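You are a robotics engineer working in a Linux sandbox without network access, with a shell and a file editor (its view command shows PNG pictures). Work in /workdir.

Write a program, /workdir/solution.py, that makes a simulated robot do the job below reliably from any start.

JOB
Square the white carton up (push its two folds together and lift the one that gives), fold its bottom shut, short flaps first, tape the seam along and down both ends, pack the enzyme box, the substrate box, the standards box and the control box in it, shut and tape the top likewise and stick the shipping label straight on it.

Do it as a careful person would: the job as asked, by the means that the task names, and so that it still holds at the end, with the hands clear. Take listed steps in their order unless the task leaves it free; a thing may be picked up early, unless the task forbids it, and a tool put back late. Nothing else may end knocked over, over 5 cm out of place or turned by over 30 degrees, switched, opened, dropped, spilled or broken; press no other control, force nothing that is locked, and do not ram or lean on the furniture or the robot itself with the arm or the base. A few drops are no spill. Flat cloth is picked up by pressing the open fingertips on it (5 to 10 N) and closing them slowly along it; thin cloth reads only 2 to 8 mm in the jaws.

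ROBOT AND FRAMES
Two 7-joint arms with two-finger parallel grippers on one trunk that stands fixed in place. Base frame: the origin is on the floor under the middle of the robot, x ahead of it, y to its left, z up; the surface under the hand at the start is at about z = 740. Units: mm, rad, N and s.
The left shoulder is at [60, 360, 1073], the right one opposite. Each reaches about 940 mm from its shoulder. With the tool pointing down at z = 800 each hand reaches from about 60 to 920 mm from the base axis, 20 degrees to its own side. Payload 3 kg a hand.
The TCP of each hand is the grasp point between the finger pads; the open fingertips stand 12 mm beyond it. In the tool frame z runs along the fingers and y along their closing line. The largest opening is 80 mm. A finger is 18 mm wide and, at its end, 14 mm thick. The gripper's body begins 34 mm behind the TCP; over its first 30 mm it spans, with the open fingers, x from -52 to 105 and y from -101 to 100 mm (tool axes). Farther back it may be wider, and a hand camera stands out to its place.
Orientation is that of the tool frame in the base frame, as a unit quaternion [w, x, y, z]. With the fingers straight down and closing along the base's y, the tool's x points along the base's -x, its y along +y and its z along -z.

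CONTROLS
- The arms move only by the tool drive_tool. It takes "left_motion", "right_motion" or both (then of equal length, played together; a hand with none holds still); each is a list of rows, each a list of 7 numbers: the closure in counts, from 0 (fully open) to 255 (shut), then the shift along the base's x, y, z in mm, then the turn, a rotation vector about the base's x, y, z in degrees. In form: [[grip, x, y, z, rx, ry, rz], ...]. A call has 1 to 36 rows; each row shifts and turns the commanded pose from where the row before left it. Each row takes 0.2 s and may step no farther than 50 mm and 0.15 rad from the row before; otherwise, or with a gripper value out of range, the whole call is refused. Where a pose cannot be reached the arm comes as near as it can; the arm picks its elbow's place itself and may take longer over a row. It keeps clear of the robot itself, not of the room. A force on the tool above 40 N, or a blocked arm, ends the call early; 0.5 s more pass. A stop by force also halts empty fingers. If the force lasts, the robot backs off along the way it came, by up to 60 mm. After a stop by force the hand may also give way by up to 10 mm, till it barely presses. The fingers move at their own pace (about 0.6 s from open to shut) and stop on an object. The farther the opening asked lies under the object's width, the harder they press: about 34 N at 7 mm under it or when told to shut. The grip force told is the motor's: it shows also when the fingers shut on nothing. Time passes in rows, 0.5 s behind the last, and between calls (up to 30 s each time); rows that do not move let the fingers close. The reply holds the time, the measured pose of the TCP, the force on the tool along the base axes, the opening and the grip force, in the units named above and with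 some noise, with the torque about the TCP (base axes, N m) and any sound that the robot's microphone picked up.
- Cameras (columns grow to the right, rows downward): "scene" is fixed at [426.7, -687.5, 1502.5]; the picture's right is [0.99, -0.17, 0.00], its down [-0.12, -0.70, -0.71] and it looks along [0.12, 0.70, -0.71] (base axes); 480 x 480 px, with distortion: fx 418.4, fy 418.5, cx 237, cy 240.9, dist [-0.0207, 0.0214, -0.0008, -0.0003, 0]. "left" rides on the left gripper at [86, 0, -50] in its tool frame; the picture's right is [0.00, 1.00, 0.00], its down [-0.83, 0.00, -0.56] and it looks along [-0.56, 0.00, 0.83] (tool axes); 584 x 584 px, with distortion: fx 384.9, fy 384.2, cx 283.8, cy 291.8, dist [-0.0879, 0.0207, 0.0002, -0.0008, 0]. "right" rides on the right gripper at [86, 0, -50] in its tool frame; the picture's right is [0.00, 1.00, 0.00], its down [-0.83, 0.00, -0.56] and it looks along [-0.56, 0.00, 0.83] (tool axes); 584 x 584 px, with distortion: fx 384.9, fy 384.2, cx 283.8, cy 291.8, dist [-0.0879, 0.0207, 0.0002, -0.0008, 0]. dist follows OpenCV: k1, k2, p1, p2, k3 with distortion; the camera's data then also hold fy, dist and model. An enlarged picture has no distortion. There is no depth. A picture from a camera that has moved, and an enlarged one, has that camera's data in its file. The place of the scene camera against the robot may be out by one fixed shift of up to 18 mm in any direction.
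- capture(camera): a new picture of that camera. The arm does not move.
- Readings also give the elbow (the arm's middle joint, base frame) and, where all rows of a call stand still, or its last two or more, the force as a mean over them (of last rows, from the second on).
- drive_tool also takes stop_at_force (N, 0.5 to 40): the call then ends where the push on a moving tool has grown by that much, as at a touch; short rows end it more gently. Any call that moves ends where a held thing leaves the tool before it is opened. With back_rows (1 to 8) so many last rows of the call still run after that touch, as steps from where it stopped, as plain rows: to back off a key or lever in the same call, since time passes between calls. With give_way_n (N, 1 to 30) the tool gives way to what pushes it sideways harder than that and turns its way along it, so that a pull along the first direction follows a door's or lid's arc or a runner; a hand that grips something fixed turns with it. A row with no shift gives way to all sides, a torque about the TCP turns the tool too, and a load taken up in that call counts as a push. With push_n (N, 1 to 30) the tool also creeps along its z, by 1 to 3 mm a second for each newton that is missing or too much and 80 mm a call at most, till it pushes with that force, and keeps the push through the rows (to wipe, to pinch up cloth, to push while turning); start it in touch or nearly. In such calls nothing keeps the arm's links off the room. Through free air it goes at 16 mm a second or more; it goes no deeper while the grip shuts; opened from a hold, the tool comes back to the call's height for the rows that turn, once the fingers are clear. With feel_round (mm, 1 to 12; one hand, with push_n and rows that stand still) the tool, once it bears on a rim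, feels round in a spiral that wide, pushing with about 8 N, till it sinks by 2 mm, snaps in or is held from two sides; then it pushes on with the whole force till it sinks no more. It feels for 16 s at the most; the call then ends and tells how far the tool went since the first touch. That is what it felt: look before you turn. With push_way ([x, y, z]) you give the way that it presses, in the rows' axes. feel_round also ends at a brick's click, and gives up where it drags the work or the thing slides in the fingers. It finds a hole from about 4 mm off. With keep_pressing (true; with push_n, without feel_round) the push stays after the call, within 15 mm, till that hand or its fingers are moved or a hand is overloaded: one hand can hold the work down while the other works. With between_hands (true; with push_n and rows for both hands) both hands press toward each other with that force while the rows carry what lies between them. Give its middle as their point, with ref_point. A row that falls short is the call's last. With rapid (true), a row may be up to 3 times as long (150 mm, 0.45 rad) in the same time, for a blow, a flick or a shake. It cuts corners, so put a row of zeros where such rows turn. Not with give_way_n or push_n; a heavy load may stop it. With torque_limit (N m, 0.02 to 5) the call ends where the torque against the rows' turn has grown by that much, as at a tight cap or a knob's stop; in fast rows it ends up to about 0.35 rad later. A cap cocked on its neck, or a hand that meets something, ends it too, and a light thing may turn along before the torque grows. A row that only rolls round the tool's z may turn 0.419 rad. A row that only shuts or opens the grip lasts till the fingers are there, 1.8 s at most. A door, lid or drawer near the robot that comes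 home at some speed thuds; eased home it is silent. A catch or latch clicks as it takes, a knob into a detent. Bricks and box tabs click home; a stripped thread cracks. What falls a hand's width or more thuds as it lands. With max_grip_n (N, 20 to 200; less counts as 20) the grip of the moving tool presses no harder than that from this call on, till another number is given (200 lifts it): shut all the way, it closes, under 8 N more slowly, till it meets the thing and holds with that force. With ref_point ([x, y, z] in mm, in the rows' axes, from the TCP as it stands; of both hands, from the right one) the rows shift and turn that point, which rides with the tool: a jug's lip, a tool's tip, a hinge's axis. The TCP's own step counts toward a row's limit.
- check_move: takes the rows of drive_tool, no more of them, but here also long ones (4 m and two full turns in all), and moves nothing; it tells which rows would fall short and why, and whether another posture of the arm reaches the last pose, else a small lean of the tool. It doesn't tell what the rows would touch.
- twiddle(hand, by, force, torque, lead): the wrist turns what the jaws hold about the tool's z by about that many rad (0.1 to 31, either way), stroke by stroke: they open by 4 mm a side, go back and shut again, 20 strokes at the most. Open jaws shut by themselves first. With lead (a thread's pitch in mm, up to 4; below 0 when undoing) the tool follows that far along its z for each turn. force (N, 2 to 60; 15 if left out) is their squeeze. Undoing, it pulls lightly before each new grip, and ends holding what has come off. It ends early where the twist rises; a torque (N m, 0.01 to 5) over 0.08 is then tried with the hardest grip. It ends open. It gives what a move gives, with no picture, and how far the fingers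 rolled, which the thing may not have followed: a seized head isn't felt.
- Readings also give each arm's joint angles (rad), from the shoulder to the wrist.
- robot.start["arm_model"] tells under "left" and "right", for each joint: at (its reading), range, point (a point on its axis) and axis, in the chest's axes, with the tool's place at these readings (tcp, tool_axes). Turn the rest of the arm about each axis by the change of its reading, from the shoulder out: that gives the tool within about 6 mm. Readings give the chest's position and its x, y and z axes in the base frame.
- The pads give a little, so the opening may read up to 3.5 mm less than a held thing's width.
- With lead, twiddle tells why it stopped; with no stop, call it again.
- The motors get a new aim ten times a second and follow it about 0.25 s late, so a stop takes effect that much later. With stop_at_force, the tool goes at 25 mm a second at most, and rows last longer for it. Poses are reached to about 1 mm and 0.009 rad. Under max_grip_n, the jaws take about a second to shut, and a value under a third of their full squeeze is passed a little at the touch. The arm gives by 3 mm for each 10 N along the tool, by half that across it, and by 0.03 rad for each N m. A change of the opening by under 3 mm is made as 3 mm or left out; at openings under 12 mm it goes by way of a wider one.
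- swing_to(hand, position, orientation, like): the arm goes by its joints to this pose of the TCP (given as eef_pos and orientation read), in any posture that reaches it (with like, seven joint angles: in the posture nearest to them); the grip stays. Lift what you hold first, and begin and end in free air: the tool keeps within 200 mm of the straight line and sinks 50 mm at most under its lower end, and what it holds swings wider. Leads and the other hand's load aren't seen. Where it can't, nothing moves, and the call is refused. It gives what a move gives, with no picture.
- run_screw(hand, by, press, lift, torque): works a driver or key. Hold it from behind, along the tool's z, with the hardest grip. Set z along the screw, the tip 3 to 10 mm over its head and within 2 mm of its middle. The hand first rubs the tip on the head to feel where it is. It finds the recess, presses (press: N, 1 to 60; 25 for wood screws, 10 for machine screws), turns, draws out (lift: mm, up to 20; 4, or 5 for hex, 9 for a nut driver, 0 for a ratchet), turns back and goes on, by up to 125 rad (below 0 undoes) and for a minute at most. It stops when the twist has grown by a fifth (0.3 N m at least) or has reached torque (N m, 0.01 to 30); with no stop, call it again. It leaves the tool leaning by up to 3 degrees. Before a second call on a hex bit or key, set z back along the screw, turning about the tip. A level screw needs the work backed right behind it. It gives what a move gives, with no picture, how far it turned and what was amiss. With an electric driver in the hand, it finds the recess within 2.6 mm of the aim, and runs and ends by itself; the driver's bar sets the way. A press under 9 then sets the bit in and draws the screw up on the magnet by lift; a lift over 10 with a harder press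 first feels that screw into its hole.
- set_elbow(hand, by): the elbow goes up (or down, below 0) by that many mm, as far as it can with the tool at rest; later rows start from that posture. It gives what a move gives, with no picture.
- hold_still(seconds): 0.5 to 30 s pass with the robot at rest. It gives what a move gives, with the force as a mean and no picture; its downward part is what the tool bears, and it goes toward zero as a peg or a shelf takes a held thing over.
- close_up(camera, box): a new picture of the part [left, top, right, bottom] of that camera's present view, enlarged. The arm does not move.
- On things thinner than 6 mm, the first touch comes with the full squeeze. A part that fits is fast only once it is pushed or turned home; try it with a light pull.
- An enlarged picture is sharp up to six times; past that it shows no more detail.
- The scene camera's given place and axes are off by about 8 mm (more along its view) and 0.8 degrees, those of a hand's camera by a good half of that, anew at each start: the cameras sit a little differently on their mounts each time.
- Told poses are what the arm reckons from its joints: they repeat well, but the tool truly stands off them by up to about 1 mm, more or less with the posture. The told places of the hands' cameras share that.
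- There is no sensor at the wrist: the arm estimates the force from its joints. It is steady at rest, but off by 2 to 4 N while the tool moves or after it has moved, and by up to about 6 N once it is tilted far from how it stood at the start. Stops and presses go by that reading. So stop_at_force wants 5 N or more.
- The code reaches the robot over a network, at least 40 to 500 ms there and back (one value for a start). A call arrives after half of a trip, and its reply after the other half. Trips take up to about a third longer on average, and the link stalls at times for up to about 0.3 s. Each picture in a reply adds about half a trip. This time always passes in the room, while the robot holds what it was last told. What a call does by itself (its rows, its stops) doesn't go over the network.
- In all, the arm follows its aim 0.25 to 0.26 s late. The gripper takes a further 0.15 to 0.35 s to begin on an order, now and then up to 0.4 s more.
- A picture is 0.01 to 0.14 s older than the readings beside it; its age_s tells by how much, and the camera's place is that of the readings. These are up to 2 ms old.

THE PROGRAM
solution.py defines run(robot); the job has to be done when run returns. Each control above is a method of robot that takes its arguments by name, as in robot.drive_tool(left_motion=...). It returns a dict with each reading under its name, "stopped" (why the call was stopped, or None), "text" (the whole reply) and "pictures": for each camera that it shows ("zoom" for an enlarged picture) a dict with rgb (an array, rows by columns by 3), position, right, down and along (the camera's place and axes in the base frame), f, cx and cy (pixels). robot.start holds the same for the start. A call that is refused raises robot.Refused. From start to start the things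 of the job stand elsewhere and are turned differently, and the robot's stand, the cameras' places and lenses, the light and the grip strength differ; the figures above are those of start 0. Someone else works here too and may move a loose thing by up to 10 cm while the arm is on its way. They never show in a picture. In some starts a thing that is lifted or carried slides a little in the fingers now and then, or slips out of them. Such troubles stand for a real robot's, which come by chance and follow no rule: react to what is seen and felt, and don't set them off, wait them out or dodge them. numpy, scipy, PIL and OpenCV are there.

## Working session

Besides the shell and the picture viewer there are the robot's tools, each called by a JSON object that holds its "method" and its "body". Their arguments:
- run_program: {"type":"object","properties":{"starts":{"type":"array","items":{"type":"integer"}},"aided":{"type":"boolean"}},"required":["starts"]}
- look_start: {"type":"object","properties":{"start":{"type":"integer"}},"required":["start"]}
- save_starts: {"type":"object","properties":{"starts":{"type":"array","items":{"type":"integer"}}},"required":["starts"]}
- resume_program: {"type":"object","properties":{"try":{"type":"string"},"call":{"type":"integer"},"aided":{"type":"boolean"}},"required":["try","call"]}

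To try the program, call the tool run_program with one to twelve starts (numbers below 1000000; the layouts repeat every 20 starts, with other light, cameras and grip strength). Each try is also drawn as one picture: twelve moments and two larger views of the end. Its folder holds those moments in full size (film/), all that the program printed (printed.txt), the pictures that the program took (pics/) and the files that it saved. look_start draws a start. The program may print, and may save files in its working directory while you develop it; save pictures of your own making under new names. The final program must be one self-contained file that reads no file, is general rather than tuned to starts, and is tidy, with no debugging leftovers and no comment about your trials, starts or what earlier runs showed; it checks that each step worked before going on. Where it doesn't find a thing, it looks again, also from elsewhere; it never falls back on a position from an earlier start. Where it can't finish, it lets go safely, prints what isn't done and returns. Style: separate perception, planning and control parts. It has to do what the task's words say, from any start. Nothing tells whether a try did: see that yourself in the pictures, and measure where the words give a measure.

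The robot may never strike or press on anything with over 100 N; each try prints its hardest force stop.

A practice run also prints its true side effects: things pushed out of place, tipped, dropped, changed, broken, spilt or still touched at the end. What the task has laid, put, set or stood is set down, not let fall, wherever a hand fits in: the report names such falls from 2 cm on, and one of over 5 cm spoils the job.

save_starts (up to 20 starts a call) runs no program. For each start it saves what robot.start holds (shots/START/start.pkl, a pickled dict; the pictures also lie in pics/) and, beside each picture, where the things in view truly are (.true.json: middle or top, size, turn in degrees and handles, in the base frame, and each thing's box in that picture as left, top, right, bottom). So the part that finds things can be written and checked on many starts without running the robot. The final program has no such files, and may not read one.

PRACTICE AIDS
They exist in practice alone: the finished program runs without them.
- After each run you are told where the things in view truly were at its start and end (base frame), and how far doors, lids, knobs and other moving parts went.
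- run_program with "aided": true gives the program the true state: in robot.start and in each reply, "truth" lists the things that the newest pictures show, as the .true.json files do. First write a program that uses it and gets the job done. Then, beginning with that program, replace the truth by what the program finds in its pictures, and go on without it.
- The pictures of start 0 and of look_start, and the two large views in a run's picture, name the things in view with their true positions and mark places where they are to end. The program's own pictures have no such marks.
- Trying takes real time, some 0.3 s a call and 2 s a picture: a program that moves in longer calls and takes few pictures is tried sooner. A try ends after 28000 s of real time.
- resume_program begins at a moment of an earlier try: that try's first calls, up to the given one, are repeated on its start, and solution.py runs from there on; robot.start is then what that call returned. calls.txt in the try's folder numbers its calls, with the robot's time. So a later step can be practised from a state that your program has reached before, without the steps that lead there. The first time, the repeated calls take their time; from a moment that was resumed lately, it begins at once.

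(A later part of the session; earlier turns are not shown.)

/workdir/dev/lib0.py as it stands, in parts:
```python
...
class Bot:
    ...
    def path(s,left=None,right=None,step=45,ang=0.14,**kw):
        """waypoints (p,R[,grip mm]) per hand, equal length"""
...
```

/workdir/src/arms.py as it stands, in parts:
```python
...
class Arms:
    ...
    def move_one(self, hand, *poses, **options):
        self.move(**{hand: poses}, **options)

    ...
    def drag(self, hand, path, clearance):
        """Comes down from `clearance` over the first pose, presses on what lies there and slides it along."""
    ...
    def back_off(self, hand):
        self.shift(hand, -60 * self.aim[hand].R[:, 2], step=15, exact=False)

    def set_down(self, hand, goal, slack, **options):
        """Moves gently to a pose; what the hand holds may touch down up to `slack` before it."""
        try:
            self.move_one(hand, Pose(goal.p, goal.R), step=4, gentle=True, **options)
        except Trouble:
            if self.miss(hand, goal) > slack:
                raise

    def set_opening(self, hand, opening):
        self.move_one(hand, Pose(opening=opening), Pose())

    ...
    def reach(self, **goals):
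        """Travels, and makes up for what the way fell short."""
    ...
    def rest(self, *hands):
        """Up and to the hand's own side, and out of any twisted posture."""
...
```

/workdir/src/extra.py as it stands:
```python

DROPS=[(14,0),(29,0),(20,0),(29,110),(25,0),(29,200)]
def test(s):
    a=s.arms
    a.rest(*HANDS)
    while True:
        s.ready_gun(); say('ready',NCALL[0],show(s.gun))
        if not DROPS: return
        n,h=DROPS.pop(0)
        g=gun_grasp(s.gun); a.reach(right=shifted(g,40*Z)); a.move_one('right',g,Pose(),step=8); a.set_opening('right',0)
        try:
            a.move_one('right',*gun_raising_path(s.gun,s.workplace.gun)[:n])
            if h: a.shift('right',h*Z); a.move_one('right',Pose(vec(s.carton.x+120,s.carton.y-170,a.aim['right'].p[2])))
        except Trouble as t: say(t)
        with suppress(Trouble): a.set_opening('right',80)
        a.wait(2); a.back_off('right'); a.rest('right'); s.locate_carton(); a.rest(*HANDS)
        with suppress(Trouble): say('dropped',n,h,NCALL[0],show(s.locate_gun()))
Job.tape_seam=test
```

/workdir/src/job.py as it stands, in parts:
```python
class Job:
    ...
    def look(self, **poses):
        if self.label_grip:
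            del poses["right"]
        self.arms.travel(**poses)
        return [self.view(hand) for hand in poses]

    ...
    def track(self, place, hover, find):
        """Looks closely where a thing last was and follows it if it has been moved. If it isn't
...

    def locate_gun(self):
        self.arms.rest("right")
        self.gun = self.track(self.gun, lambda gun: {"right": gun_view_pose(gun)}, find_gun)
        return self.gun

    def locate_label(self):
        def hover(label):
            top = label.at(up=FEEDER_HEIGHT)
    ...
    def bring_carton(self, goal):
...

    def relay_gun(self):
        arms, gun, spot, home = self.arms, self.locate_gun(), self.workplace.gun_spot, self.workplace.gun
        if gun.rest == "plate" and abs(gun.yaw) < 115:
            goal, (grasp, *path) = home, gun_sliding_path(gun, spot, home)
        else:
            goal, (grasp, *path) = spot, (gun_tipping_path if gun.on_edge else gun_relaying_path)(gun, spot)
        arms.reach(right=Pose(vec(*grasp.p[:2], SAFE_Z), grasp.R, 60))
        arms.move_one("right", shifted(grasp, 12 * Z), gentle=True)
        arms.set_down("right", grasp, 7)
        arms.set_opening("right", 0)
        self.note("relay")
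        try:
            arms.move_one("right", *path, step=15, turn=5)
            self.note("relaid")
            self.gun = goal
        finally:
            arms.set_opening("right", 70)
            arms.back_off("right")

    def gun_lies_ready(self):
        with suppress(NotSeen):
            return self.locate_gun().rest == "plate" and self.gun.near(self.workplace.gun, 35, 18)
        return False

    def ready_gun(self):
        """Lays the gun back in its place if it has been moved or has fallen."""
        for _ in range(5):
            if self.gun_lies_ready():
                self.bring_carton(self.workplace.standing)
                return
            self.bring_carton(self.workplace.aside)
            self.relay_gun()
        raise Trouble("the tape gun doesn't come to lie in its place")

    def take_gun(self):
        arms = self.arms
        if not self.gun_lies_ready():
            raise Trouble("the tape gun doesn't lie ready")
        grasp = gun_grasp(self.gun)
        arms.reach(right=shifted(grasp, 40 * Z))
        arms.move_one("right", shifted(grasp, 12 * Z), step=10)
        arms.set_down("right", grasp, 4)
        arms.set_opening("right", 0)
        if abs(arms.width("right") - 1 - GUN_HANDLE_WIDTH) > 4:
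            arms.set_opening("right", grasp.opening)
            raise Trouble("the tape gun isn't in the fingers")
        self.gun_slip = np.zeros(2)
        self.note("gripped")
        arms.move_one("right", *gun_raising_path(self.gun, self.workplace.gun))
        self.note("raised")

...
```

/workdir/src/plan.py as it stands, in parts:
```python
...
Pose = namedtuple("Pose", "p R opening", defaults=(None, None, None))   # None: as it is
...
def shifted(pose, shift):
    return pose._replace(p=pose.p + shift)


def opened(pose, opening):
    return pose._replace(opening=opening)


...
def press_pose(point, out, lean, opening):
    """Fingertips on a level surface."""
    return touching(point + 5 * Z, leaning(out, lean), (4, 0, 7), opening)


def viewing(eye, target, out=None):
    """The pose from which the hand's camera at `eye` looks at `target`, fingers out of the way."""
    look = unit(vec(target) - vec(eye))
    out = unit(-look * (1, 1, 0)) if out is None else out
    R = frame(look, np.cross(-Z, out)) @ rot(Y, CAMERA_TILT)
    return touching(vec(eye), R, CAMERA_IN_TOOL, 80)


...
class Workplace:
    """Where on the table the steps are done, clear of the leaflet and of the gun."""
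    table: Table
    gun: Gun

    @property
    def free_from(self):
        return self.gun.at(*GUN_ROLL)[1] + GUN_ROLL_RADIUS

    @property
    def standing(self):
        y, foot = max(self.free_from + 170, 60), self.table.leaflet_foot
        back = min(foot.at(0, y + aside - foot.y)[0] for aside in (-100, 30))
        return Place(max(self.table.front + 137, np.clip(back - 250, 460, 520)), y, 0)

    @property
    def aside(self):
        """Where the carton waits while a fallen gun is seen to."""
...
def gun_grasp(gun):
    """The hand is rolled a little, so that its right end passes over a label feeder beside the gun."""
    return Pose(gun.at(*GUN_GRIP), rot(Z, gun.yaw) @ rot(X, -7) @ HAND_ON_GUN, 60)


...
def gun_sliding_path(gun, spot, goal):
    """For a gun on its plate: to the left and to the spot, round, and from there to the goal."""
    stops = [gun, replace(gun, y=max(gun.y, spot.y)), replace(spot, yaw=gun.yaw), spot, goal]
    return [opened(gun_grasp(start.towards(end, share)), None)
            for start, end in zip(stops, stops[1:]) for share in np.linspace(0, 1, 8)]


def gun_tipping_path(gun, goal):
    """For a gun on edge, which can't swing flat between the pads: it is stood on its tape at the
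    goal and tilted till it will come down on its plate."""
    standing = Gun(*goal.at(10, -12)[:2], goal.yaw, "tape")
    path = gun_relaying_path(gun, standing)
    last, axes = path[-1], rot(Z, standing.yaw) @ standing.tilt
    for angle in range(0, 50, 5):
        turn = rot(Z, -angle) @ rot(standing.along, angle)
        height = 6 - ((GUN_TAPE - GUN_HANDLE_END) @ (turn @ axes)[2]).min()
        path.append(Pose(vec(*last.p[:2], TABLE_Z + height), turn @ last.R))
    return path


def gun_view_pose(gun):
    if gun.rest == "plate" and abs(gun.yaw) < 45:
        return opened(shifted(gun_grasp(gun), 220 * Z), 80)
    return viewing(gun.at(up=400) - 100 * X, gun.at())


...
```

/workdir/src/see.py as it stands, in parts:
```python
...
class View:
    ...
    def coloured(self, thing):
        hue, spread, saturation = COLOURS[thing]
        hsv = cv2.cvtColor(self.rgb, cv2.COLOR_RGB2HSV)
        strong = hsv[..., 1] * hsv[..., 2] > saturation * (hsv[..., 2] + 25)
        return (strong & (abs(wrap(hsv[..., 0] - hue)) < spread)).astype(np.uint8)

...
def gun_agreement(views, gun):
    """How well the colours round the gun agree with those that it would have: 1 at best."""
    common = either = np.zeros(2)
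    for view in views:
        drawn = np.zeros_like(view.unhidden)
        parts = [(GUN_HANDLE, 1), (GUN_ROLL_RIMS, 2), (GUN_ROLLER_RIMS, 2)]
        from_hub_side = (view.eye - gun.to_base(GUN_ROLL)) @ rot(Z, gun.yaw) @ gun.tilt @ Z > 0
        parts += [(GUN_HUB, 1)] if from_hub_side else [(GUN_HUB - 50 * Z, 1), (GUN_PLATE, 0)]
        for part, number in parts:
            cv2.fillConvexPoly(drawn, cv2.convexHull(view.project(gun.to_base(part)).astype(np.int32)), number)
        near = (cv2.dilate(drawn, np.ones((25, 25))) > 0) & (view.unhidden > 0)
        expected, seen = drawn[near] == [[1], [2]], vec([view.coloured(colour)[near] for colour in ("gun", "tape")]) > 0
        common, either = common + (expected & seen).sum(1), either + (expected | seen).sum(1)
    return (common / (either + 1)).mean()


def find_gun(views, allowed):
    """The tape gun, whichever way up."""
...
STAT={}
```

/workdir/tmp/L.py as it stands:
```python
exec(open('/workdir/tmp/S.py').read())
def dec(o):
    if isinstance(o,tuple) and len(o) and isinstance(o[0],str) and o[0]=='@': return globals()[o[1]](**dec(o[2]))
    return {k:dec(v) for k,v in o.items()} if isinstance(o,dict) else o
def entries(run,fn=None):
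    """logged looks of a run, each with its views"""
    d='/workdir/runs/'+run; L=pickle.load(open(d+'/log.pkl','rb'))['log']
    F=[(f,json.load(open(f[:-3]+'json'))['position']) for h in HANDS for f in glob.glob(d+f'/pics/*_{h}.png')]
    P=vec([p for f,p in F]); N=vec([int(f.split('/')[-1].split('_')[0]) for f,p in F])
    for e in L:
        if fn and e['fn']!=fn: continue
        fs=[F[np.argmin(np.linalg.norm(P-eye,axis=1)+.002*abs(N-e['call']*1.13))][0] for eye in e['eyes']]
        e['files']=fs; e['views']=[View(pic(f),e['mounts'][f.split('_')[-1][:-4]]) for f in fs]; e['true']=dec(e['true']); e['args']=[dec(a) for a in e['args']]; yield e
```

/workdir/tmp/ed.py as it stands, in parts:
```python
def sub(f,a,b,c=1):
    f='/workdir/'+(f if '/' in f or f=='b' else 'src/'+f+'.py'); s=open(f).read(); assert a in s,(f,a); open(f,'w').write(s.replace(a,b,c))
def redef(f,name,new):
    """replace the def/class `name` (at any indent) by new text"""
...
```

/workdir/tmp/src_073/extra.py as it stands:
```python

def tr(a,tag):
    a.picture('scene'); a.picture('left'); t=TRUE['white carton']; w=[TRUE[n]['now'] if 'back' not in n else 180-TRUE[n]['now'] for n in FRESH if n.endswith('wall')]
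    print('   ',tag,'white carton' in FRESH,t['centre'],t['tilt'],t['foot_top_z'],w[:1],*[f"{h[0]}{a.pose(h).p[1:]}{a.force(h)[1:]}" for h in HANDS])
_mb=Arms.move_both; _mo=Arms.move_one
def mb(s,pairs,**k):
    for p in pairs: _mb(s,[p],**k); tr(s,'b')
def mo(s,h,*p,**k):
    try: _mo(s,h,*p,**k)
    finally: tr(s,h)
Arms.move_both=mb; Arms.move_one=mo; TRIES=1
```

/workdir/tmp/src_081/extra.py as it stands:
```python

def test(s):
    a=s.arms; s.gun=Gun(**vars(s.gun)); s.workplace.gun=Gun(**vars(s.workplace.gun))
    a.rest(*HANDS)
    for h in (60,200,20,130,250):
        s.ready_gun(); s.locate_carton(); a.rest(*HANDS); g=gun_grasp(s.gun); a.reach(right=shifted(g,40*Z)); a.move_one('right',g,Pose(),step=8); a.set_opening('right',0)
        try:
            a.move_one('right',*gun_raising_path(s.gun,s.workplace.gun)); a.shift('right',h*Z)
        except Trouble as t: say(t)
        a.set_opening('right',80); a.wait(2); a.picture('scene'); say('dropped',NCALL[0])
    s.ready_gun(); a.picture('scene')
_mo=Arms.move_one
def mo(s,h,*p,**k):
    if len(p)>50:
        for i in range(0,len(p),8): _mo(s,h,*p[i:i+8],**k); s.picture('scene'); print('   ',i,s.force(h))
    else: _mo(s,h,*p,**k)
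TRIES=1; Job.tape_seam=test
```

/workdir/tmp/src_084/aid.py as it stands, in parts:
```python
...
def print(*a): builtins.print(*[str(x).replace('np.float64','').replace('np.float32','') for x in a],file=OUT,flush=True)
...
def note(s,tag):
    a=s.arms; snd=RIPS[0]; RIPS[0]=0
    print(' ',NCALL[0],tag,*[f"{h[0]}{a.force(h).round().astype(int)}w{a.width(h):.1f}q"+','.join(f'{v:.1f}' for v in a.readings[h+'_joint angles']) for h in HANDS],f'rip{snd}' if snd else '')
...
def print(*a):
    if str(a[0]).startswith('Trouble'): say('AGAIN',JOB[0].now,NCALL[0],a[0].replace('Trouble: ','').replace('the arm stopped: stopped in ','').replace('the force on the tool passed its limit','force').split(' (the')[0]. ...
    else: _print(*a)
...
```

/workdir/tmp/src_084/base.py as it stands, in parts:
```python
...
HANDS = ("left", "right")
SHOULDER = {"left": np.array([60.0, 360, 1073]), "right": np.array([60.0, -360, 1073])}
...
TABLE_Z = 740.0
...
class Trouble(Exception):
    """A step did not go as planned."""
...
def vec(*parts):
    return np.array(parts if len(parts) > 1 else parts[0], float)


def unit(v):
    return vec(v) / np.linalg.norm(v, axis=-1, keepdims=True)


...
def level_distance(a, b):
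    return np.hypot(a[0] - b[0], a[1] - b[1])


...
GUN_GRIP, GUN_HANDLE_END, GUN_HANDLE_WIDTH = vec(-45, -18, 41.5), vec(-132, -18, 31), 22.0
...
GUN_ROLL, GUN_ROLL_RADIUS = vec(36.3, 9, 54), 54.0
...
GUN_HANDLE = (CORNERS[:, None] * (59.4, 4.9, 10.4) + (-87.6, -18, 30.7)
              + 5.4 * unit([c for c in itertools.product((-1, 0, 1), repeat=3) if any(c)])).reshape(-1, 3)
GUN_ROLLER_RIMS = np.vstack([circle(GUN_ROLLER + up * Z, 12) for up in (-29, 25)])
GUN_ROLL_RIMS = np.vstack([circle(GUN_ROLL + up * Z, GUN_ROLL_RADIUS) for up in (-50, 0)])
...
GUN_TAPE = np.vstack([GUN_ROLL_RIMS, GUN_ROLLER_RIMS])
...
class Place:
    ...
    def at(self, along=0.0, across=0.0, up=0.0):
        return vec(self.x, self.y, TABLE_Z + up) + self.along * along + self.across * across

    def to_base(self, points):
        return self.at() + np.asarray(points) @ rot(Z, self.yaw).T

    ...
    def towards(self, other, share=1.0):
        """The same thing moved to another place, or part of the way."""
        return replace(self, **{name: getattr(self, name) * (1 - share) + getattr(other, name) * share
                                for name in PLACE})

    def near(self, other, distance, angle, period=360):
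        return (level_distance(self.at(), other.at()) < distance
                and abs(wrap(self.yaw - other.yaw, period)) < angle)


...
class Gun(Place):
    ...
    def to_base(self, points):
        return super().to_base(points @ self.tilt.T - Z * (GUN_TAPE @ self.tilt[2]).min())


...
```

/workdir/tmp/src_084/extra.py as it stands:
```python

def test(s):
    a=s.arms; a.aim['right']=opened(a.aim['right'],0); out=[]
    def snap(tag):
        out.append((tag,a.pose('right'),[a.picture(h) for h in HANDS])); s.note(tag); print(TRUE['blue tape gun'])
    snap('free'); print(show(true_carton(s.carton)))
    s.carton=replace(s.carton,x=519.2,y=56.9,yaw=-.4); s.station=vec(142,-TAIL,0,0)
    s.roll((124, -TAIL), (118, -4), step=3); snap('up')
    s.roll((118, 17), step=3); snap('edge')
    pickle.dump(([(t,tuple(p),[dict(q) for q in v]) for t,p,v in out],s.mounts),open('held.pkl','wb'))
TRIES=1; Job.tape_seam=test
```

View /workdir/tmp/m1.jpg

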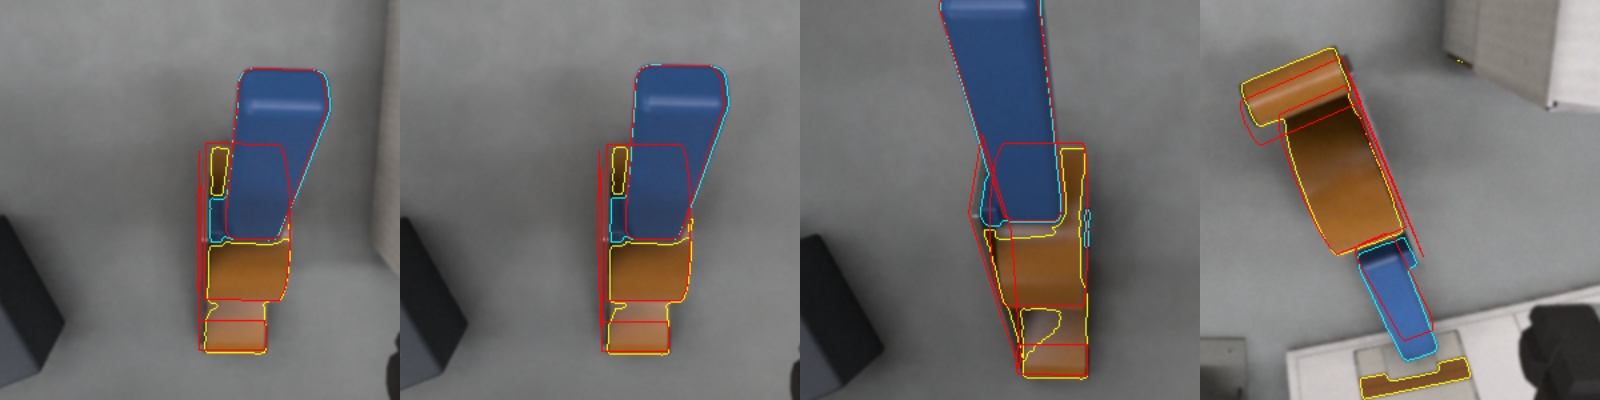

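```bash
cd /workdir && cat > tmp/e.py <<'EOF'
import sys; sys.path.insert(0,'tmp')
from ed import *
sub('see','''        parts = [(GUN_HANDLE, 1), (GUN_ROLL_RIMS, 2), (GUN_ROLLER_RIMS, 2)]
''','''        parts = [(GUN_HANDLE, 1), (GUN_TAPE if gun.on_edge else GUN_ROLL_RIMS, 2), (GUN_ROLLER_RIMS, 2)]
''')
sub('see','''        for part, number in parts:
''','''        for part, number in parts + [(GUN_HANDLE, 1)] * (gun.rest == "tape"):
''')
redef('plan','gun_view_pose','''
def gun_view_poses(gun):
    """One view will do where it lies ready; a fallen gun is looked at from two sides."""
    if gun.rest == "plate" and abs(gun.yaw) < 45:
        return {"right": opened(shifted(gun_grasp(gun), 220 * Z), 80)}
    foot = vec(min(gun.x, 620), gun.y, TABLE_Z)
    return {hand: viewing(foot + eye, gun.at()) for hand, eye in zip(HANDS, ((-70, 290, 520), (0, -200, 430)))}
''')
sub('plan','''def gun_tipping_path(''','''def gun_pulling_path(gun, goal):
    """Fingertips on top of the roll, the hand leaning back for reach."""
    def top(place):
        rims = place.to_base(GUN_ROLL_RIMS)
        return vec(*rims.mean(0)[:2], rims[:, 2].max())

    out = unit((SHOULDER["right"] - gun.at()) * (1, 1, 0))
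    return [press_pose(top(gun.towards(goal, share)), out, 20, 12 if gun.on_edge else 50) for share in (0, 1)]


def gun_tipping_path(''')
redef('job','locate_gun','''
    def locate_gun(self):
        self.arms.rest(*HANDS)
        self.gun = self.track(self.gun, gun_view_poses, find_gun)
        self.arms.rest("left")
        return self.gun
''')
redef('job','relay_gun','''
    def pull_gun(self):
        gun, spot = self.gun, self.workplace.gun_spot
        self.gun = replace(gun, x=min(spot.x, 540), y=min(gun.y, spot.y + 40))
        self.arms.drag("right", gun_pulling_path(gun, self.gun), 150)

    def relay_gun(self):
        arms, gun, spot, home = self.arms, self.gun, self.workplace.gun_spot, self.workplace.gun
        if gun.rest == "plate" and abs(gun.yaw) < 115:
            goal, (grasp, *path) = home, gun_sliding_path(gun, spot, home)
        else:
            goal, (grasp, *path) = spot, (gun_tipping_path if gun.on_edge else gun_relaying_path)(gun, spot)
        arms.reach(right=Pose(vec(*grasp.p[:2], TABLE_Z + 290), grasp.R, 60))
        arms.move_one("right", shifted(grasp, 12 * Z), gentle=True)
        arms.set_down("right", grasp, 7)
        arms.set_opening("right", 0)
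        self.note("relay")
        try:
            arms.move_one("right", *path, step=15, turn=5)
            self.note("relaid")
            self.gun = goal
        finally:
            arms.set_opening("right", 70)
            arms.back_off("right")
''')
redef('job','gun_lies_ready','''
    def gun_lies_ready(self):
        with suppress(NotSeen):
            return self.workplace.has_ready(self.locate_gun())
        return False
''')
redef('job','ready_gun','''
    def ready_gun(self):
        """Lays the gun back in its place if it has been moved or has fallen."""
        for _ in range(5):
            if self.gun_lies_ready():
                self.bring_carton(self.workplace.standing)
                return
            self.bring_carton(self.workplace.aside_from(self.gun))
            self.locate_gun()
            self.arms.rest("right")
            if level_distance(self.gun.to_base(GUN_HANDLE_END), SHOULDER["right"]) > 740:
                self.pull_gun()
            else:
                self.relay_gun()
        raise Trouble("the tape gun doesn't come to lie in its place")
''')
sub('job','''            self.bring_carton(self.workplace.aside_from(self.gun))
            self.locate_gun()
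''','''            aside = self.workplace.aside_from(self.gun)
            if self.carton.y < aside.y - 25:
                self.bring_carton(aside)
            self.locate_gun()
''')
sub('job','''        if not self.gun_lies_ready():
            raise Trouble("the tape gun doesn't lie ready")
''','''        arms.rest("right")
        self.gun = find_gun(self.look(**gun_view_poses(self.gun)), self.workplace.table.holds)
        if not self.workplace.has_ready(self.gun):
            raise Trouble("the tape gun doesn't lie ready")
''')
sub('plan','''    @property
    def aside(self):
        """Where the carton waits while a fallen gun is seen to."""
        return replace(self.standing, y=max(self.standing.y + 50, self.free_from + 290))
''','''    def has_ready(self, gun):
        return gun.rest == "plate" and gun.near(self.gun, 35, 18)

    def aside_from(self, gun):
        """Where the carton waits while a fallen gun is seen to."""
        y = max(self.free_from + 290, gun.to_base(vec(GUN_HANDLE_END, GUN_ROLL))[:, 1].max() + 230)
        return replace(self.standing, y=np.clip(y, self.standing.y + 50, self.table.left - 200))
''')
EOF
python3 tmp/e.py && cat > tmp/t.py <<'EOF'
exec(open('/workdir/tmp/L.py').read())
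for run in sys.argv[1:]:
  last=None
  for e in entries(run,'find_gun'):
    g=dec(e.get('got'))
    if g and g.rest=='plate' or len(e['views'])>2: continue
    try: o=find_gun(e['views'],lambda p:(abs(p[...,:2]-(600,-150))<300).all(-1)); r=(o.rest,round(o.x/10),round(o.y/10),round(o.yaw/5)*5)
    except NotSeen: r=None
    if r!=last: print(run[-2:],e['call'],r,sorted(map(float,STAT['box'].values()))[-2:])
    last=r
EOF
python3 tmp/t.py 087_start46 087_start42; sed -i 's/^DROPS=.*/DROPS=[(29,110),(25,0),(29,200),(20,0),(29,50)]/' src/extra.py; ./b && python3 tmp/smoke.py && ./b upto flip extra
```

```text
46 259 ('roller', 41, -14, 175) [0.78, 0.81]
46 261 ('roll', 41, -8, 180) [0.73, 0.79]
46 364 None [0.31, 0.32]
46 386 ('tape', 56, -14, 0) [0.48, 0.79]
46 676 None [0.11, 0.19]
42 254 ('tape', 50, -9, -165) [0.46, 0.77]
42 358 ('roll', 58, -8, -10) [0.61, 0.82]
42 463 None [0.26, 0.33]
42 485 ('roll', 81, -2, -160) [0.32, 0.55]
42 505 ('roll', 80, -2, -155) [0.62, 0.69]
smoke ok 557
```

{"method": "run_program", "body": {"starts": [42,46,55,52], "aided": true}}

```text
start 42: the program ran to its end; ended at 1610 s after 595 calls; force stops 0; side effects: none; picture: runs/088_start42/film.png
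truly, at the start (base frame, mm): white carton middle [671.0, 225.0, 742.0], turned -87.0 degrees; enzyme box middle [654.0, 442.0, 758.0], turned 118.0 degrees; white carton inside top [626.0, 222.0, 828.0], turned -87.0 degrees; substrate box middle [657.0, 589.0, 759.0], turned 10.0 degrees; standards box middle [510.0, 508.0, 757.0], turned -178.0 degrees; control box middle [778.0, 455.0, 756.0], turned -38.0 degrees; shipping label middle [662.0, -315.0, 815.0], turned -112.0 degrees; white carton back bottom flap middle [587.0, 50.0, 752.0], turned to 0.0 degrees (shut 90.0, open 0.0); white carton right bottom flap middle [592.0, 15.0, 745.0], turned to -0.0 degrees (shut 90.0, open 0.0); white carton front bottom flap middle [577.0, 220.0, 742.0], turned to 0.0 degrees (shut 90.0, open 0.0); white carton back wall middle [680.0, 55.0, 752.0], turned to 178.0 degrees (shut 90.0, open 0.0); white carton left bottom flap middle [579.0, 255.0, 749.0], turned to 0.0 degrees (shut 90.0, open 0.0); blue tape gun middle [643.0, -131.0, 769.0], turned -3.0 degrees
truly, at the end (base frame, mm): white carton middle [592.0, 306.0, 876.0], turned 180.0 degrees; enzyme box middle [587.0, 647.0, 758.0], turned 100.0 degrees; white carton inside top [591.0, 219.0, 921.0], turned 180.0 degrees; substrate box middle [671.0, 649.0, 759.0], turned 100.0 degrees; standards box middle [503.0, 649.0, 757.0], turned -79.0 degrees; control box middle [754.0, 648.0, 756.0], turned 99.0 degrees; shipping label middle [662.0, -315.0, 815.0], turned -112.0 degrees; white carton back bottom flap middle [584.0, 167.0, 953.0], turned to 52.8 degrees (shut 90.0, open 0.0); white carton front bottom flap middle [592.0, 272.0, 953.0], turned to 52.5 degrees (shut 90.0, open 0.0); white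 carton back wall middle [584.0, 132.0, 876.0], turned to 92.3 degrees (shut 90.0, open 0.0); white carton right bottom flap middle [509.0, 218.0, 923.0], turned to 90.6 degrees (shut 90.0, open 0.0); blue tape gun middle [544.0, -118.0, 789.0], turned -136.0 degrees; white carton left bottom flap middle [667.0, 220.0, 923.0], turned to 89.7 degrees (shut 90.0, open 0.0); white carton right wall middle [466.0, 220.0, 876.0], turned to 87.7 degrees (shut 90.0, open 0.0); white carton back top flap middle [584.0, 132.0, 783.0], turned to -0.9 degrees (shut 90.0, open 0.0); white carton front top flap middle [592.0, 304.0, 783.0], turned to 2.1 degrees (shut 90.0, open 0.0)
truly, parts that move: white carton back bottom flap turns from 90 (shut) to 0 (open) degrees: 0 at the start, -85.9 to 90.3 on the way, 52.8 at the end; white carton right bottom flap turns from 90 (shut) to 0 (open) degrees: -0 at the start, -0 to 152 on the way, 90.6 at the end; white carton front bottom flap turns from 90 (shut) to 0 (open) degrees: 0 at the start, -85.7 to 90.3 on the way, 52.5 at the end; white carton back wall turns from 90 (shut) to 0 (open) degrees: 178 at the start, 45 to 178 on the way, 92.3 at the end; white carton left bottom flap turns from 90 (shut) to 0 (open) degrees: 0 at the start, 0 to 150.6 on the way, 89.7 at the end; white carton left wall turns from 90 (shut) to 0 (open) degrees: 2 at the start, 2 to 135 on the way, 87.7 at the end; white carton left top flap turns from 90 (shut) to 0 (open) degrees: 0 at the start, 0 to 0 on the way, -0 at the end; white carton front top flap turns from 90 (shut) to 0 (open) degrees: 0 at the start, -0.5 to 3.1 on the way, 2.1 at the end
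ready 155 643.7 -130.0 -2.9 plate
dropped 29 110 173 808.0 -28.6 174.0 plate
ready 320 644.3 -132.7 -2.8 plate
dropped 25 0 335 523.5 -97.5 -135.3 roll
AGAIN tape1 384 the right hand fell 14 mm short.
AGAIN tape1 414 the right hand fell 14 mm short.
AGAIN tape1 444 the right hand fell 14 mm short.
AGAIN tape1 474 the right hand fell 15 mm short.
AGAIN tape1 504 the right hand fell 14 mm short.
AGAIN tape1 534 the right hand fell 13 mm short.
AGAIN tape1 564 the right hand fell 13 mm short.
AGAIN tape1 594 the right hand fell 14 mm short.
FAILED tape1

start 46: the program ran to its end; ended at 1131 s after 480 calls; force stops 0; side effects: none; picture: runs/088_start46/film.png
truly, at the start (base frame, mm): white carton middle [500.0, 198.0, 742.0], turned -77.0 degrees; enzyme box middle [595.0, 534.0, 758.0], turned 47.0 degrees; white carton inside top [456.0, 188.0, 828.0], turned -77.0 degrees; substrate box middle [492.0, 524.0, 759.0], turned -122.0 degrees; standards box middle [395.0, 387.0, 757.0], turned 135.0 degrees; control box middle [741.0, 443.0, 756.0], turned -145.0 degrees; shipping label middle [635.0, -341.0, 815.0], turned -66.0 degrees; white carton back bottom flap middle [448.0, 11.0, 752.0], turned to 0.0 degrees (shut 90.0, open 0.0); white carton back wall middle [539.0, 33.0, 752.0], turned to 178.0 degrees (shut 90.0, open 0.0); white carton back top flap middle [630.0, 54.0, 752.0], turned to 0.0 degrees (shut 90.0, open 0.0); white carton front bottom flap middle [409.0, 176.0, 742.0], turned to 0.0 degrees (shut 90.0, open 0.0); blue tape gun middle [540.0, -142.0, 769.0], turned -6.0 degrees; white carton left bottom flap middle [404.0, 211.0, 749.0], turned to 0.0 degrees (shut 90.0, open 0.0); white carton left wall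 middle [492.0, 232.0, 749.0], turned to 2.0 degrees (shut 90.0, open 0.0); white carton front top flap middle [591.0, 220.0, 742.0], turned to 0.0 degrees (shut 90.0, open 0.0); white carton left top flap middle [579.0, 253.0, 749.0], turned to 0.0 degrees (shut 90.0, open 0.0)
truly, at the end (base frame, mm): white carton middle [493.0, 461.0, 876.0], turned -180.0 degrees; enzyme box middle [632.0, 647.0, 758.0], turned 100.0 degrees; substrate box middle [465.0, 647.0, 759.0], turned -80.0 degrees; standards box middle [379.0, 649.0, 757.0], turned -80.0 degrees; control box middle [548.0, 647.0, 756.0], turned -80.0 degrees; shipping label middle [635.0, -341.0, 815.0], turned -66.0 degrees; white carton front bottom flap middle [493.0, 427.0, 953.0], turned to 52.4 degrees (shut 90.0, open 0.0); white carton back bottom flap middle [489.0, 322.0, 953.0], turned to 52.7 degrees (shut 90.0, open 0.0); white carton right bottom flap middle [412.0, 373.0, 923.0], turned to 90.7 degrees (shut 90.0, open 0.0); white carton left bottom flap middle [570.0, 375.0, 923.0], turned to 90.3 degrees (shut 90.0, open 0.0); white carton right wall middle [369.0, 374.0, 876.0], turned to 88.4 degrees (shut 90.0, open 0.0); white carton back wall middle [489.0, 287.0, 876.0], turned to 91.6 degrees (shut 90.0, open 0.0); white carton left wall middle [613.0, 374.0, 876.0], turned to 88.4 degrees (shut 90.0, open 0.0); blue tape gun middle [545.0, -15.0, 769.0], turned -139.0 degrees; white carton front top flap middle [493.0, 459.0, 783.0], turned to 2.1 degrees (shut 90.0, open 0.0); white carton right top flap middle [369.0, 374.0, 787.0], turned to 0.0 degrees (shut 90.0, open 0.0)
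truly, parts that move: white carton back bottom flap turns from 90 (shut) to 0 (open) degrees: 0 at the start, -86 to 90.3 on the way, 52.7 at the end; white carton back wall turns from 90 (shut) to 0 (open) degrees: 178 at the start, 45.4 to 178 on the way, 91.6 at the end; white carton back top flap turns from 90 (shut) to 0 (open) degrees: 0 at the start, -1.1 to 1.9 on the way, -0.8 at the end; white carton front bottom flap turns from 90 (shut) to 0 (open) degrees: 0 at the start, -85.9 to 90.3 on the way, 52.4 at the end; white carton left bottom flap turns from 90 (shut) to 0 (open) degrees: 0 at the start, 0 to 151.1 on the way, 90.3 at the end; white carton left wall turns from 90 (shut) to 0 (open) degrees: 2 at the start, 2 to 134.6 on the way, 88.4 at the end; white carton front top flap turns from 90 (shut) to 0 (open) degrees: 0 at the start, 0 to 2.1 on the way, 2.1 at the end; white carton left top flap turns from 90 (shut) to 0 (open) degrees: 0 at the start, 0 to 0.1 on the way, 0.1 at the end
ready 160 539.6 -141.6 -6.4 plate
dropped 29 110 177 684.8 37.3 -135.5 plate
AGAIN tape1 269 the right hand fell 43 mm short.
AGAIN tape1 299 the right hand fell 44 mm short.
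AGAIN tape1 329 the right hand fell 43 mm short.
AGAIN tape1 359 the right hand fell 43 mm short.
AGAIN tape1 389 the right hand fell 44 mm short.
AGAIN tape1 419 the right hand fell 43 mm short.
AGAIN tape1 449 the right hand fell 44 mm short.
AGAIN tape1 479 the right hand fell 44 mm short.
FAILED tape1

start 55: the program ran to its end; ended at 1703 s after 732 calls; force stops 0; side effects: none; picture: runs/088_start55/film.png
truly, at the start (base frame, mm): white carton middle [500.0, 70.0, 742.0], turned -90.0 degrees; enzyme box middle [364.0, 362.0, 758.0], turned -82.0 degrees; white carton inside top [455.0, 70.0, 828.0], turned -90.0 degrees; substrate box middle [729.0, 388.0, 759.0], turned -176.0 degrees; standards box middle [570.0, 240.0, 757.0], turned -164.0 degrees; control box middle [688.0, 179.0, 756.0], turned 35.0 degrees; shipping label middle [525.0, -470.0, 815.0], turned -90.0 degrees; white carton back wall middle [500.0, -100.0, 752.0], turned to 178.0 degrees (shut 90.0, open 0.0); white carton right wall middle [500.0, -135.0, 745.0], turned to 2.0 degrees (shut 90.0, open 0.0); white carton back top flap middle [594.0, -100.0, 752.0], turned to 0.0 degrees (shut 90.0, open 0.0); white carton right top flap middle [590.0, -135.0, 745.0], turned to -0.0 degrees (shut 90.0, open 0.0); white carton back bottom flap middle [406.0, -100.0, 752.0], turned to 0.0 degrees (shut 90.0, open 0.0); white carton right bottom flap middle [410.0, -135.0, 745.0], turned to -0.0 degrees (shut 90.0, open 0.0); blue tape gun middle [508.0, -315.0, 769.0], turned 0.0 degrees; white carton left bottom flap middle [410.0, 105.0, 749.0], turned to 0.0 degrees (shut 90.0, open 0.0); white carton left wall middle [500.0, 105.0, 749.0], turned to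 2.0 degrees (shut 90.0, open 0.0)
truly, at the end (base frame, mm): white carton middle [524.0, 196.0, 876.0], turned 180.0 degrees; enzyme box middle [380.0, 495.0, 758.0], turned -80.0 degrees; substrate box middle [632.0, 495.0, 759.0], turned -80.0 degrees; standards box middle [548.0, 495.0, 757.0], turned -80.0 degrees; control box middle [464.0, 496.0, 756.0], turned 99.0 degrees; shipping label middle [525.0, -470.0, 815.0], turned -90.0 degrees; white carton front bottom flap middle [523.0, 162.0, 953.0], turned to 52.4 degrees (shut 90.0, open 0.0); label feeder middle [551.0, -470.0, 777.0], turned -90.0 degrees; white carton right bottom flap middle [441.0, 108.0, 923.0], turned to 90.6 degrees (shut 90.0, open 0.0); white carton left bottom flap middle [599.0, 110.0, 923.0], turned to 90.1 degrees (shut 90.0, open 0.0); white carton front top flap middle [524.0, 194.0, 783.0], turned to 2.1 degrees (shut 90.0, open 0.0); white carton right wall middle [398.0, 110.0, 876.0], turned to 87.7 degrees (shut 90.0, open 0.0); white carton back bottom flap middle [516.0, 57.0, 953.0], turned to 52.7 degrees (shut 90.0, open 0.0); white carton left wall middle [642.0, 108.0, 876.0], turned to 87.7 degrees (shut 90.0, open 0.0); white carton right top flap middle [398.0, 110.0, 787.0], turned to 0.1 degrees (shut 90.0, open 0.0)
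truly, parts that move: white carton back wall turns from 90 (shut) to 0 (open) degrees: 178 at the start, 45 to 178 on the way, 92.3 at the end; white carton right wall turns from 90 (shut) to 0 (open) degrees: 2 at the start, 2 to 135 on the way, 87.7 at the end; white carton back top flap turns from 90 (shut) to 0 (open) degrees: 0 at the start, -0.5 to 3.7 on the way, -0.5 at the end; white carton right top flap turns from 90 (shut) to 0 (open) degrees: -0 at the start, -0 to 0.1 on the way, 0.1 at the end; white carton back bottom flap turns from 90 (shut) to 0 (open) degrees: 0 at the start, -86.9 to 90.3 on the way, 52.7 at the end; white carton right bottom flap turns from 90 (shut) to 0 (open) degrees: -0 at the start, -0 to 151.7 on the way, 90.6 at the end; white carton left bottom flap turns from 90 (shut) to 0 (open) degrees: 0 at the start, 0 to 151 on the way, 90.1 at the end; white carton left wall turns from 90 (shut) to 0 (open) degrees: 2 at the start, 2 to 135 on the way, 87.7 at the end
ready 149 508.7 -314.2 -0.1 plate
  off 188 tape1 find_gun {'yaw': 3.0}
dropped 29 110 166 702.9 -82.2 176.8 roll
  off 247 tape1 find_gun {'x': -7.4, 'y': 8.4, 'yaw': 15.3}
  off 273 tape1 find_gun {'x': -7.7, 'y': 8.2, 'yaw': 15.1}
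AGAIN tape1 294 the tape gun isn't to be seen.
  off 309 tape1 find_gun {'x': -7.7, 'y': 8.0, 'yaw': 15.3}
  off 335 tape1 find_gun {'x': -7.9, 'y': 7.9, 'yaw': 15.2}
AGAIN tape1 357 the tape gun isn't to be seen.
  off 372 tape1 find_gun {'x': -7.4, 'y': 7.9, 'yaw': 15.2}
  off 398 tape1 find_gun {'x': -7.5, 'y': 7.8, 'yaw': 14.9}
AGAIN tape1 419 the tape gun isn't to be seen.
  off 434 tape1 find_gun {'x': -7.1, 'y': 8.0, 'yaw': 15.0}
  off 460 tape1 find_gun {'x': -7.5, 'y': 8.0, 'yaw': 15.0}
AGAIN tape1 481 the tape gun isn't to be seen.
  off 496 tape1 find_gun {'x': -7.4, 'y': 8.1, 'yaw': 15.0}
  off 522 tape1 find_gun {'x': -7.4, 'y': 7.6, 'yaw': 15.1}
AGAIN tape1 543 the tape gun isn't to be seen.
  off 558 tape1 find_gun {'x': -7.4, 'y': 7.7, 'yaw': 15.2}
  off 584 tape1 find_gun {'x': -7.3, 'y': 8.0, 'yaw': 15.1}
AGAIN tape1 605 the tape gun isn't to be seen.
  off 620 tape1 find_gun {'x': -7.2, 'y': 7.7, 'yaw': 15.1}
  off 647 tape1 find_gun {'x': -7.4, 'y': 7.6, 'yaw': 15.1}
AGAIN tape1 668 the tape gun isn't to be seen.
  off 683 tape1 find_gun {'x': -7.8, 'y': 7.9, 'yaw': 15.2}
  off 709 tape1 find_gun {'x': -7.4, 'y': 7.7, 'yaw': 15.0}
AGAIN tape1 731 the tape gun isn't to be seen.
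FAILED tape1

start 52: the program ran to its end; ended at 1790 s after 731 calls; force stops 0; side effects: none; picture: runs/088_start52/film.png
truly, at the start (base frame, mm): white carton middle [581.0, 90.0, 742.0], turned -93.0 degrees; enzyme box middle [472.0, 345.0, 758.0], turned 0.0 degrees; white carton inside top [537.0, 92.0, 828.0], turned -93.0 degrees; substrate box middle [620.0, 319.0, 759.0], turned 176.0 degrees; standards box middle [734.0, 297.0, 757.0], turned 45.0 degrees; control box middle [543.0, 499.0, 756.0], turned -172.0 degrees; shipping label middle [581.0, -517.0, 815.0], turned -72.0 degrees; white carton back top flap middle [666.0, -85.0, 752.0], turned to 0.0 degrees (shut 90.0, open 0.0); white carton right top flap middle [660.0, -120.0, 745.0], turned to -0.0 degrees (shut 90.0, open 0.0); white carton back wall middle [572.0, -80.0, 752.0], turned to 178.0 degrees (shut 90.0, open 0.0); white carton right wall middle [570.0, -115.0, 745.0], turned to 2.0 degrees (shut 90.0, open 0.0); leaflet middle [885.0, -17.0, 873.0], turned -89.0 degrees; white carton back bottom flap middle [478.0, -75.0, 752.0], turned to 0.0 degrees (shut 90.0, open 0.0); white carton right bottom flap middle [480.0, -110.0, 745.0], turned to -0.0 degrees (shut 90.0, open 0.0); blue tape gun middle [664.0, -335.0, 769.0], turned 0.0 degrees; white carton front top flap middle [675.0, 84.0, 742.0], turned to 0.0 degrees (shut 90.0, open 0.0)
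truly, at the end (base frame, mm): white carton middle [543.0, 144.0, 876.0], turned -180.0 degrees; enzyme box middle [455.0, 494.0, 758.0], turned 100.0 degrees; shipping label middle [581.0, -517.0, 815.0], turned -72.0 degrees; label feeder middle [606.0, -508.0, 777.0], turned -72.0 degrees; white carton front bottom flap middle [543.0, 110.0, 953.0], turned to 52.7 degrees (shut 90.0, open 0.0); blue tape gun middle [664.0, -338.0, 769.0], turned 0.0 degrees; white carton right bottom flap middle [461.0, 56.0, 924.0], turned to 89.6 degrees (shut 90.0, open 0.0); white carton front top flap middle [543.0, 145.0, 783.0], turned to -0.4 degrees (shut 90.0, open 0.0); white carton left bottom flap middle [619.0, 59.0, 924.0], turned to 89.6 degrees (shut 90.0, open 0.0); white carton right wall middle [418.0, 57.0, 876.0], turned to 87.8 degrees (shut 90.0, open 0.0); white carton back bottom flap middle [537.0, 5.0, 954.0], turned to 52.3 degrees (shut 90.0, open 0.0)
truly, parts that move: white carton back top flap turns from 90 (shut) to 0 (open) degrees: 0 at the start, -0.8 to 4 on the way, 2.1 at the end; white carton right top flap turns from 90 (shut) to 0 (open) degrees: -0 at the start, -0 to -0 on the way, 0 at the end; white carton back wall turns from 90 (shut) to 0 (open) degrees: 178 at the start, 45 to 178 on the way, 92.2 at the end; white carton right wall turns from 90 (shut) to 0 (open) degrees: 2 at the start, 2 to 135 on the way, 87.8 at the end; white carton back bottom flap turns from 90 (shut) to 0 (open) degrees: 0 at the start, -86.4 to 90.3 on the way, 52.3 at the end; white carton right bottom flap turns from 90 (shut) to 0 (open) degrees: -0 at the start, -0 to 150.9 on the way, 89.6 at the end; white carton front top flap turns from 90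 (shut) to 0 (open) degrees: 0 at the start, -0.7 to 3.5 on the way, -0.4 at the end; white carton left bottom flap turns from 90 (shut) to 0 (open) degrees: 0 at the start, 0 to 150.6 on the way, 89.6 at the end
ready 147 665.7 -334.3 0.0 plate
the arm stopped: stopped in row 7 (right hand): the held thing left the tool; the commanded pose is now the measured one
dropped 29 110 164 679.7 -27.3 -150.9 plate
ready 314 666.1 -339.5 -0.4 plate
dropped 25 0 330 643.7 -330.8 -163.9 roller
ready 436 666.4 -337.6 -0.2 plate
the arm stopped: stopped in row 26 (right hand): the held thing left the tool; the commanded pose is now the measured one
  off 456 tape1 find_gun {'x': 8.4, 'y': 7.1, 'yaw': -14.5}
dropped 29 200 452 572.8 -222.4 -51.0 plate
ready 531 664.6 -336.9 -0.1 plate
the arm stopped: stopped in row 7 (right hand): the held thing left the tool; the commanded pose is now the measured one
dropped 20 0 547 655.5 -332.6 -7.0 plate
ready 559 655.4 -332.7 -7.0 plate
dropped 29 50 577 624.1 -55.0 176.3 roll
ready 730 665.3 -338.0 0.1 plate
```

```bash
cd /workdir; ./q 088_start42 376 384 | cut -c1-150; ./q 088_start46 262 269 | cut -c1-150;  ./q 088_start55 210 294 | grep -v carton | cut -c1-150; cat > tmp/t.py <<'EOF'
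exec(open('/workdir/tmp/L.py').read())
ims=[]
for e in entries('088_start55','find_gun'):
    if 225<e['call']<280 and len(e['views'])<3:
      print(e['call'],e['true'])
      for v in e['views']:
        im=np.ascontiguousarray(np.clip(v.rgb,0,255).astype(np.uint8)[...,::-1])
        for c,col in(('gun',(255,255,0)),('tape',(0,255,255))): cv2.drawContours(im,cv2.findContours(v.coloured(c),cv2.RETR_LIST,cv2.CHAIN_APPROX_NONE)[0],-1,col,1)
        ims.append(cv2.resize(im,(400,400)))
cv2.imwrite('/workdir/tmp/m1.jpg',np.hstack(ims[:4]))
EOF
python3 tmp/t.py
```

```text
  377 gun  523.8 -97.2 -135.7 roll  s0.00 {'plate': (0.29), 'hub': (0.33), 'roll': (0.79), 'tape': (0.38), 'roller': (0.42)} 
  short 382 right 14 [1.47, 1.48, -1.85, 1.59, 1.47, 1.85, 2.07]
  short 384 right 14 [1.43, 1.6, -1.95, 1.59, 1.59, 1.95, 2.07]
  384  r[0 0 0]w60.0q1.4,1.6,-1.9,1.6,1.6,1.9,2.1 
  262 gun  545.8 -15.4 -138.7 plate  s0.00 {'plate': (0.84)} 
  short 267 right 44 [1.47, 1.46, -1.84, 1.4, 1.5, 1.85, 2.07]
  short 269 right 43 [1.47, 1.46, -1.83, 1.4, 1.5, 1.85, 2.08]
  269  r[ 1 -1  1]w59.9q1.5,1.5,-1.8,1.4,1.5,1.9,2.1 
  227 gun  703.0 -82.5 176.6 roll  s0.00 {'plate': (0.34), 'hub': (0.24), 'roll': (0.59), 'tape': (0.26), 'roller': (0.33)} 
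  247 gun  641.4 -74.3 -167.7 tape  s0.00 {'plate': (0.21), 'hub': (0.2), 'roll': (0.4), 'tape': (0.64), 'roller': (0.35)} {'x': -7.4, 'y': 8.4, 'yaw'
  off 247 tape1 find_gun {'x': -7.4, 'y': 8.4, 'yaw': 15.3}
  unseen 250 find_gun the tape gun isn't to be seen 0
  unseen 268 find_gun the tape gun isn't to be seen 0
  273 gun  641.2 -74.5 -167.9 tape  s0.00 {'plate': (0.21), 'hub': (0.2), 'roll': (0.39), 'tape': (0.66), 'roller': (0.35)} {'x': -7.7, 'y': 8.2, 'yaw
  off 273 tape1 find_gun {'x': -7.7, 'y': 8.2, 'yaw': 15.1}
  unseen 276 find_gun the tape gun isn't to be seen 0
  unseen 294 find_gun the tape gun isn't to be seen 0
  294  r[-2  0  0]w79.8q-0.3,-0.4,0.1,2.4,0.0,1.1,-0.2 
227 Gun(x=701.0, y=-112.0, yaw=175.0, rest='plate')
247 Gun(x=655.0, y=-111.0, yaw=177.0, rest='plate')
250 Gun(x=655.0, y=-111.0, yaw=177.0, rest='plate')
273 Gun(x=655.0, y=-111.0, yaw=177.0, rest='plate')
276 Gun(x=655.0, y=-111.0, yaw=177.0, rest='plate')
```

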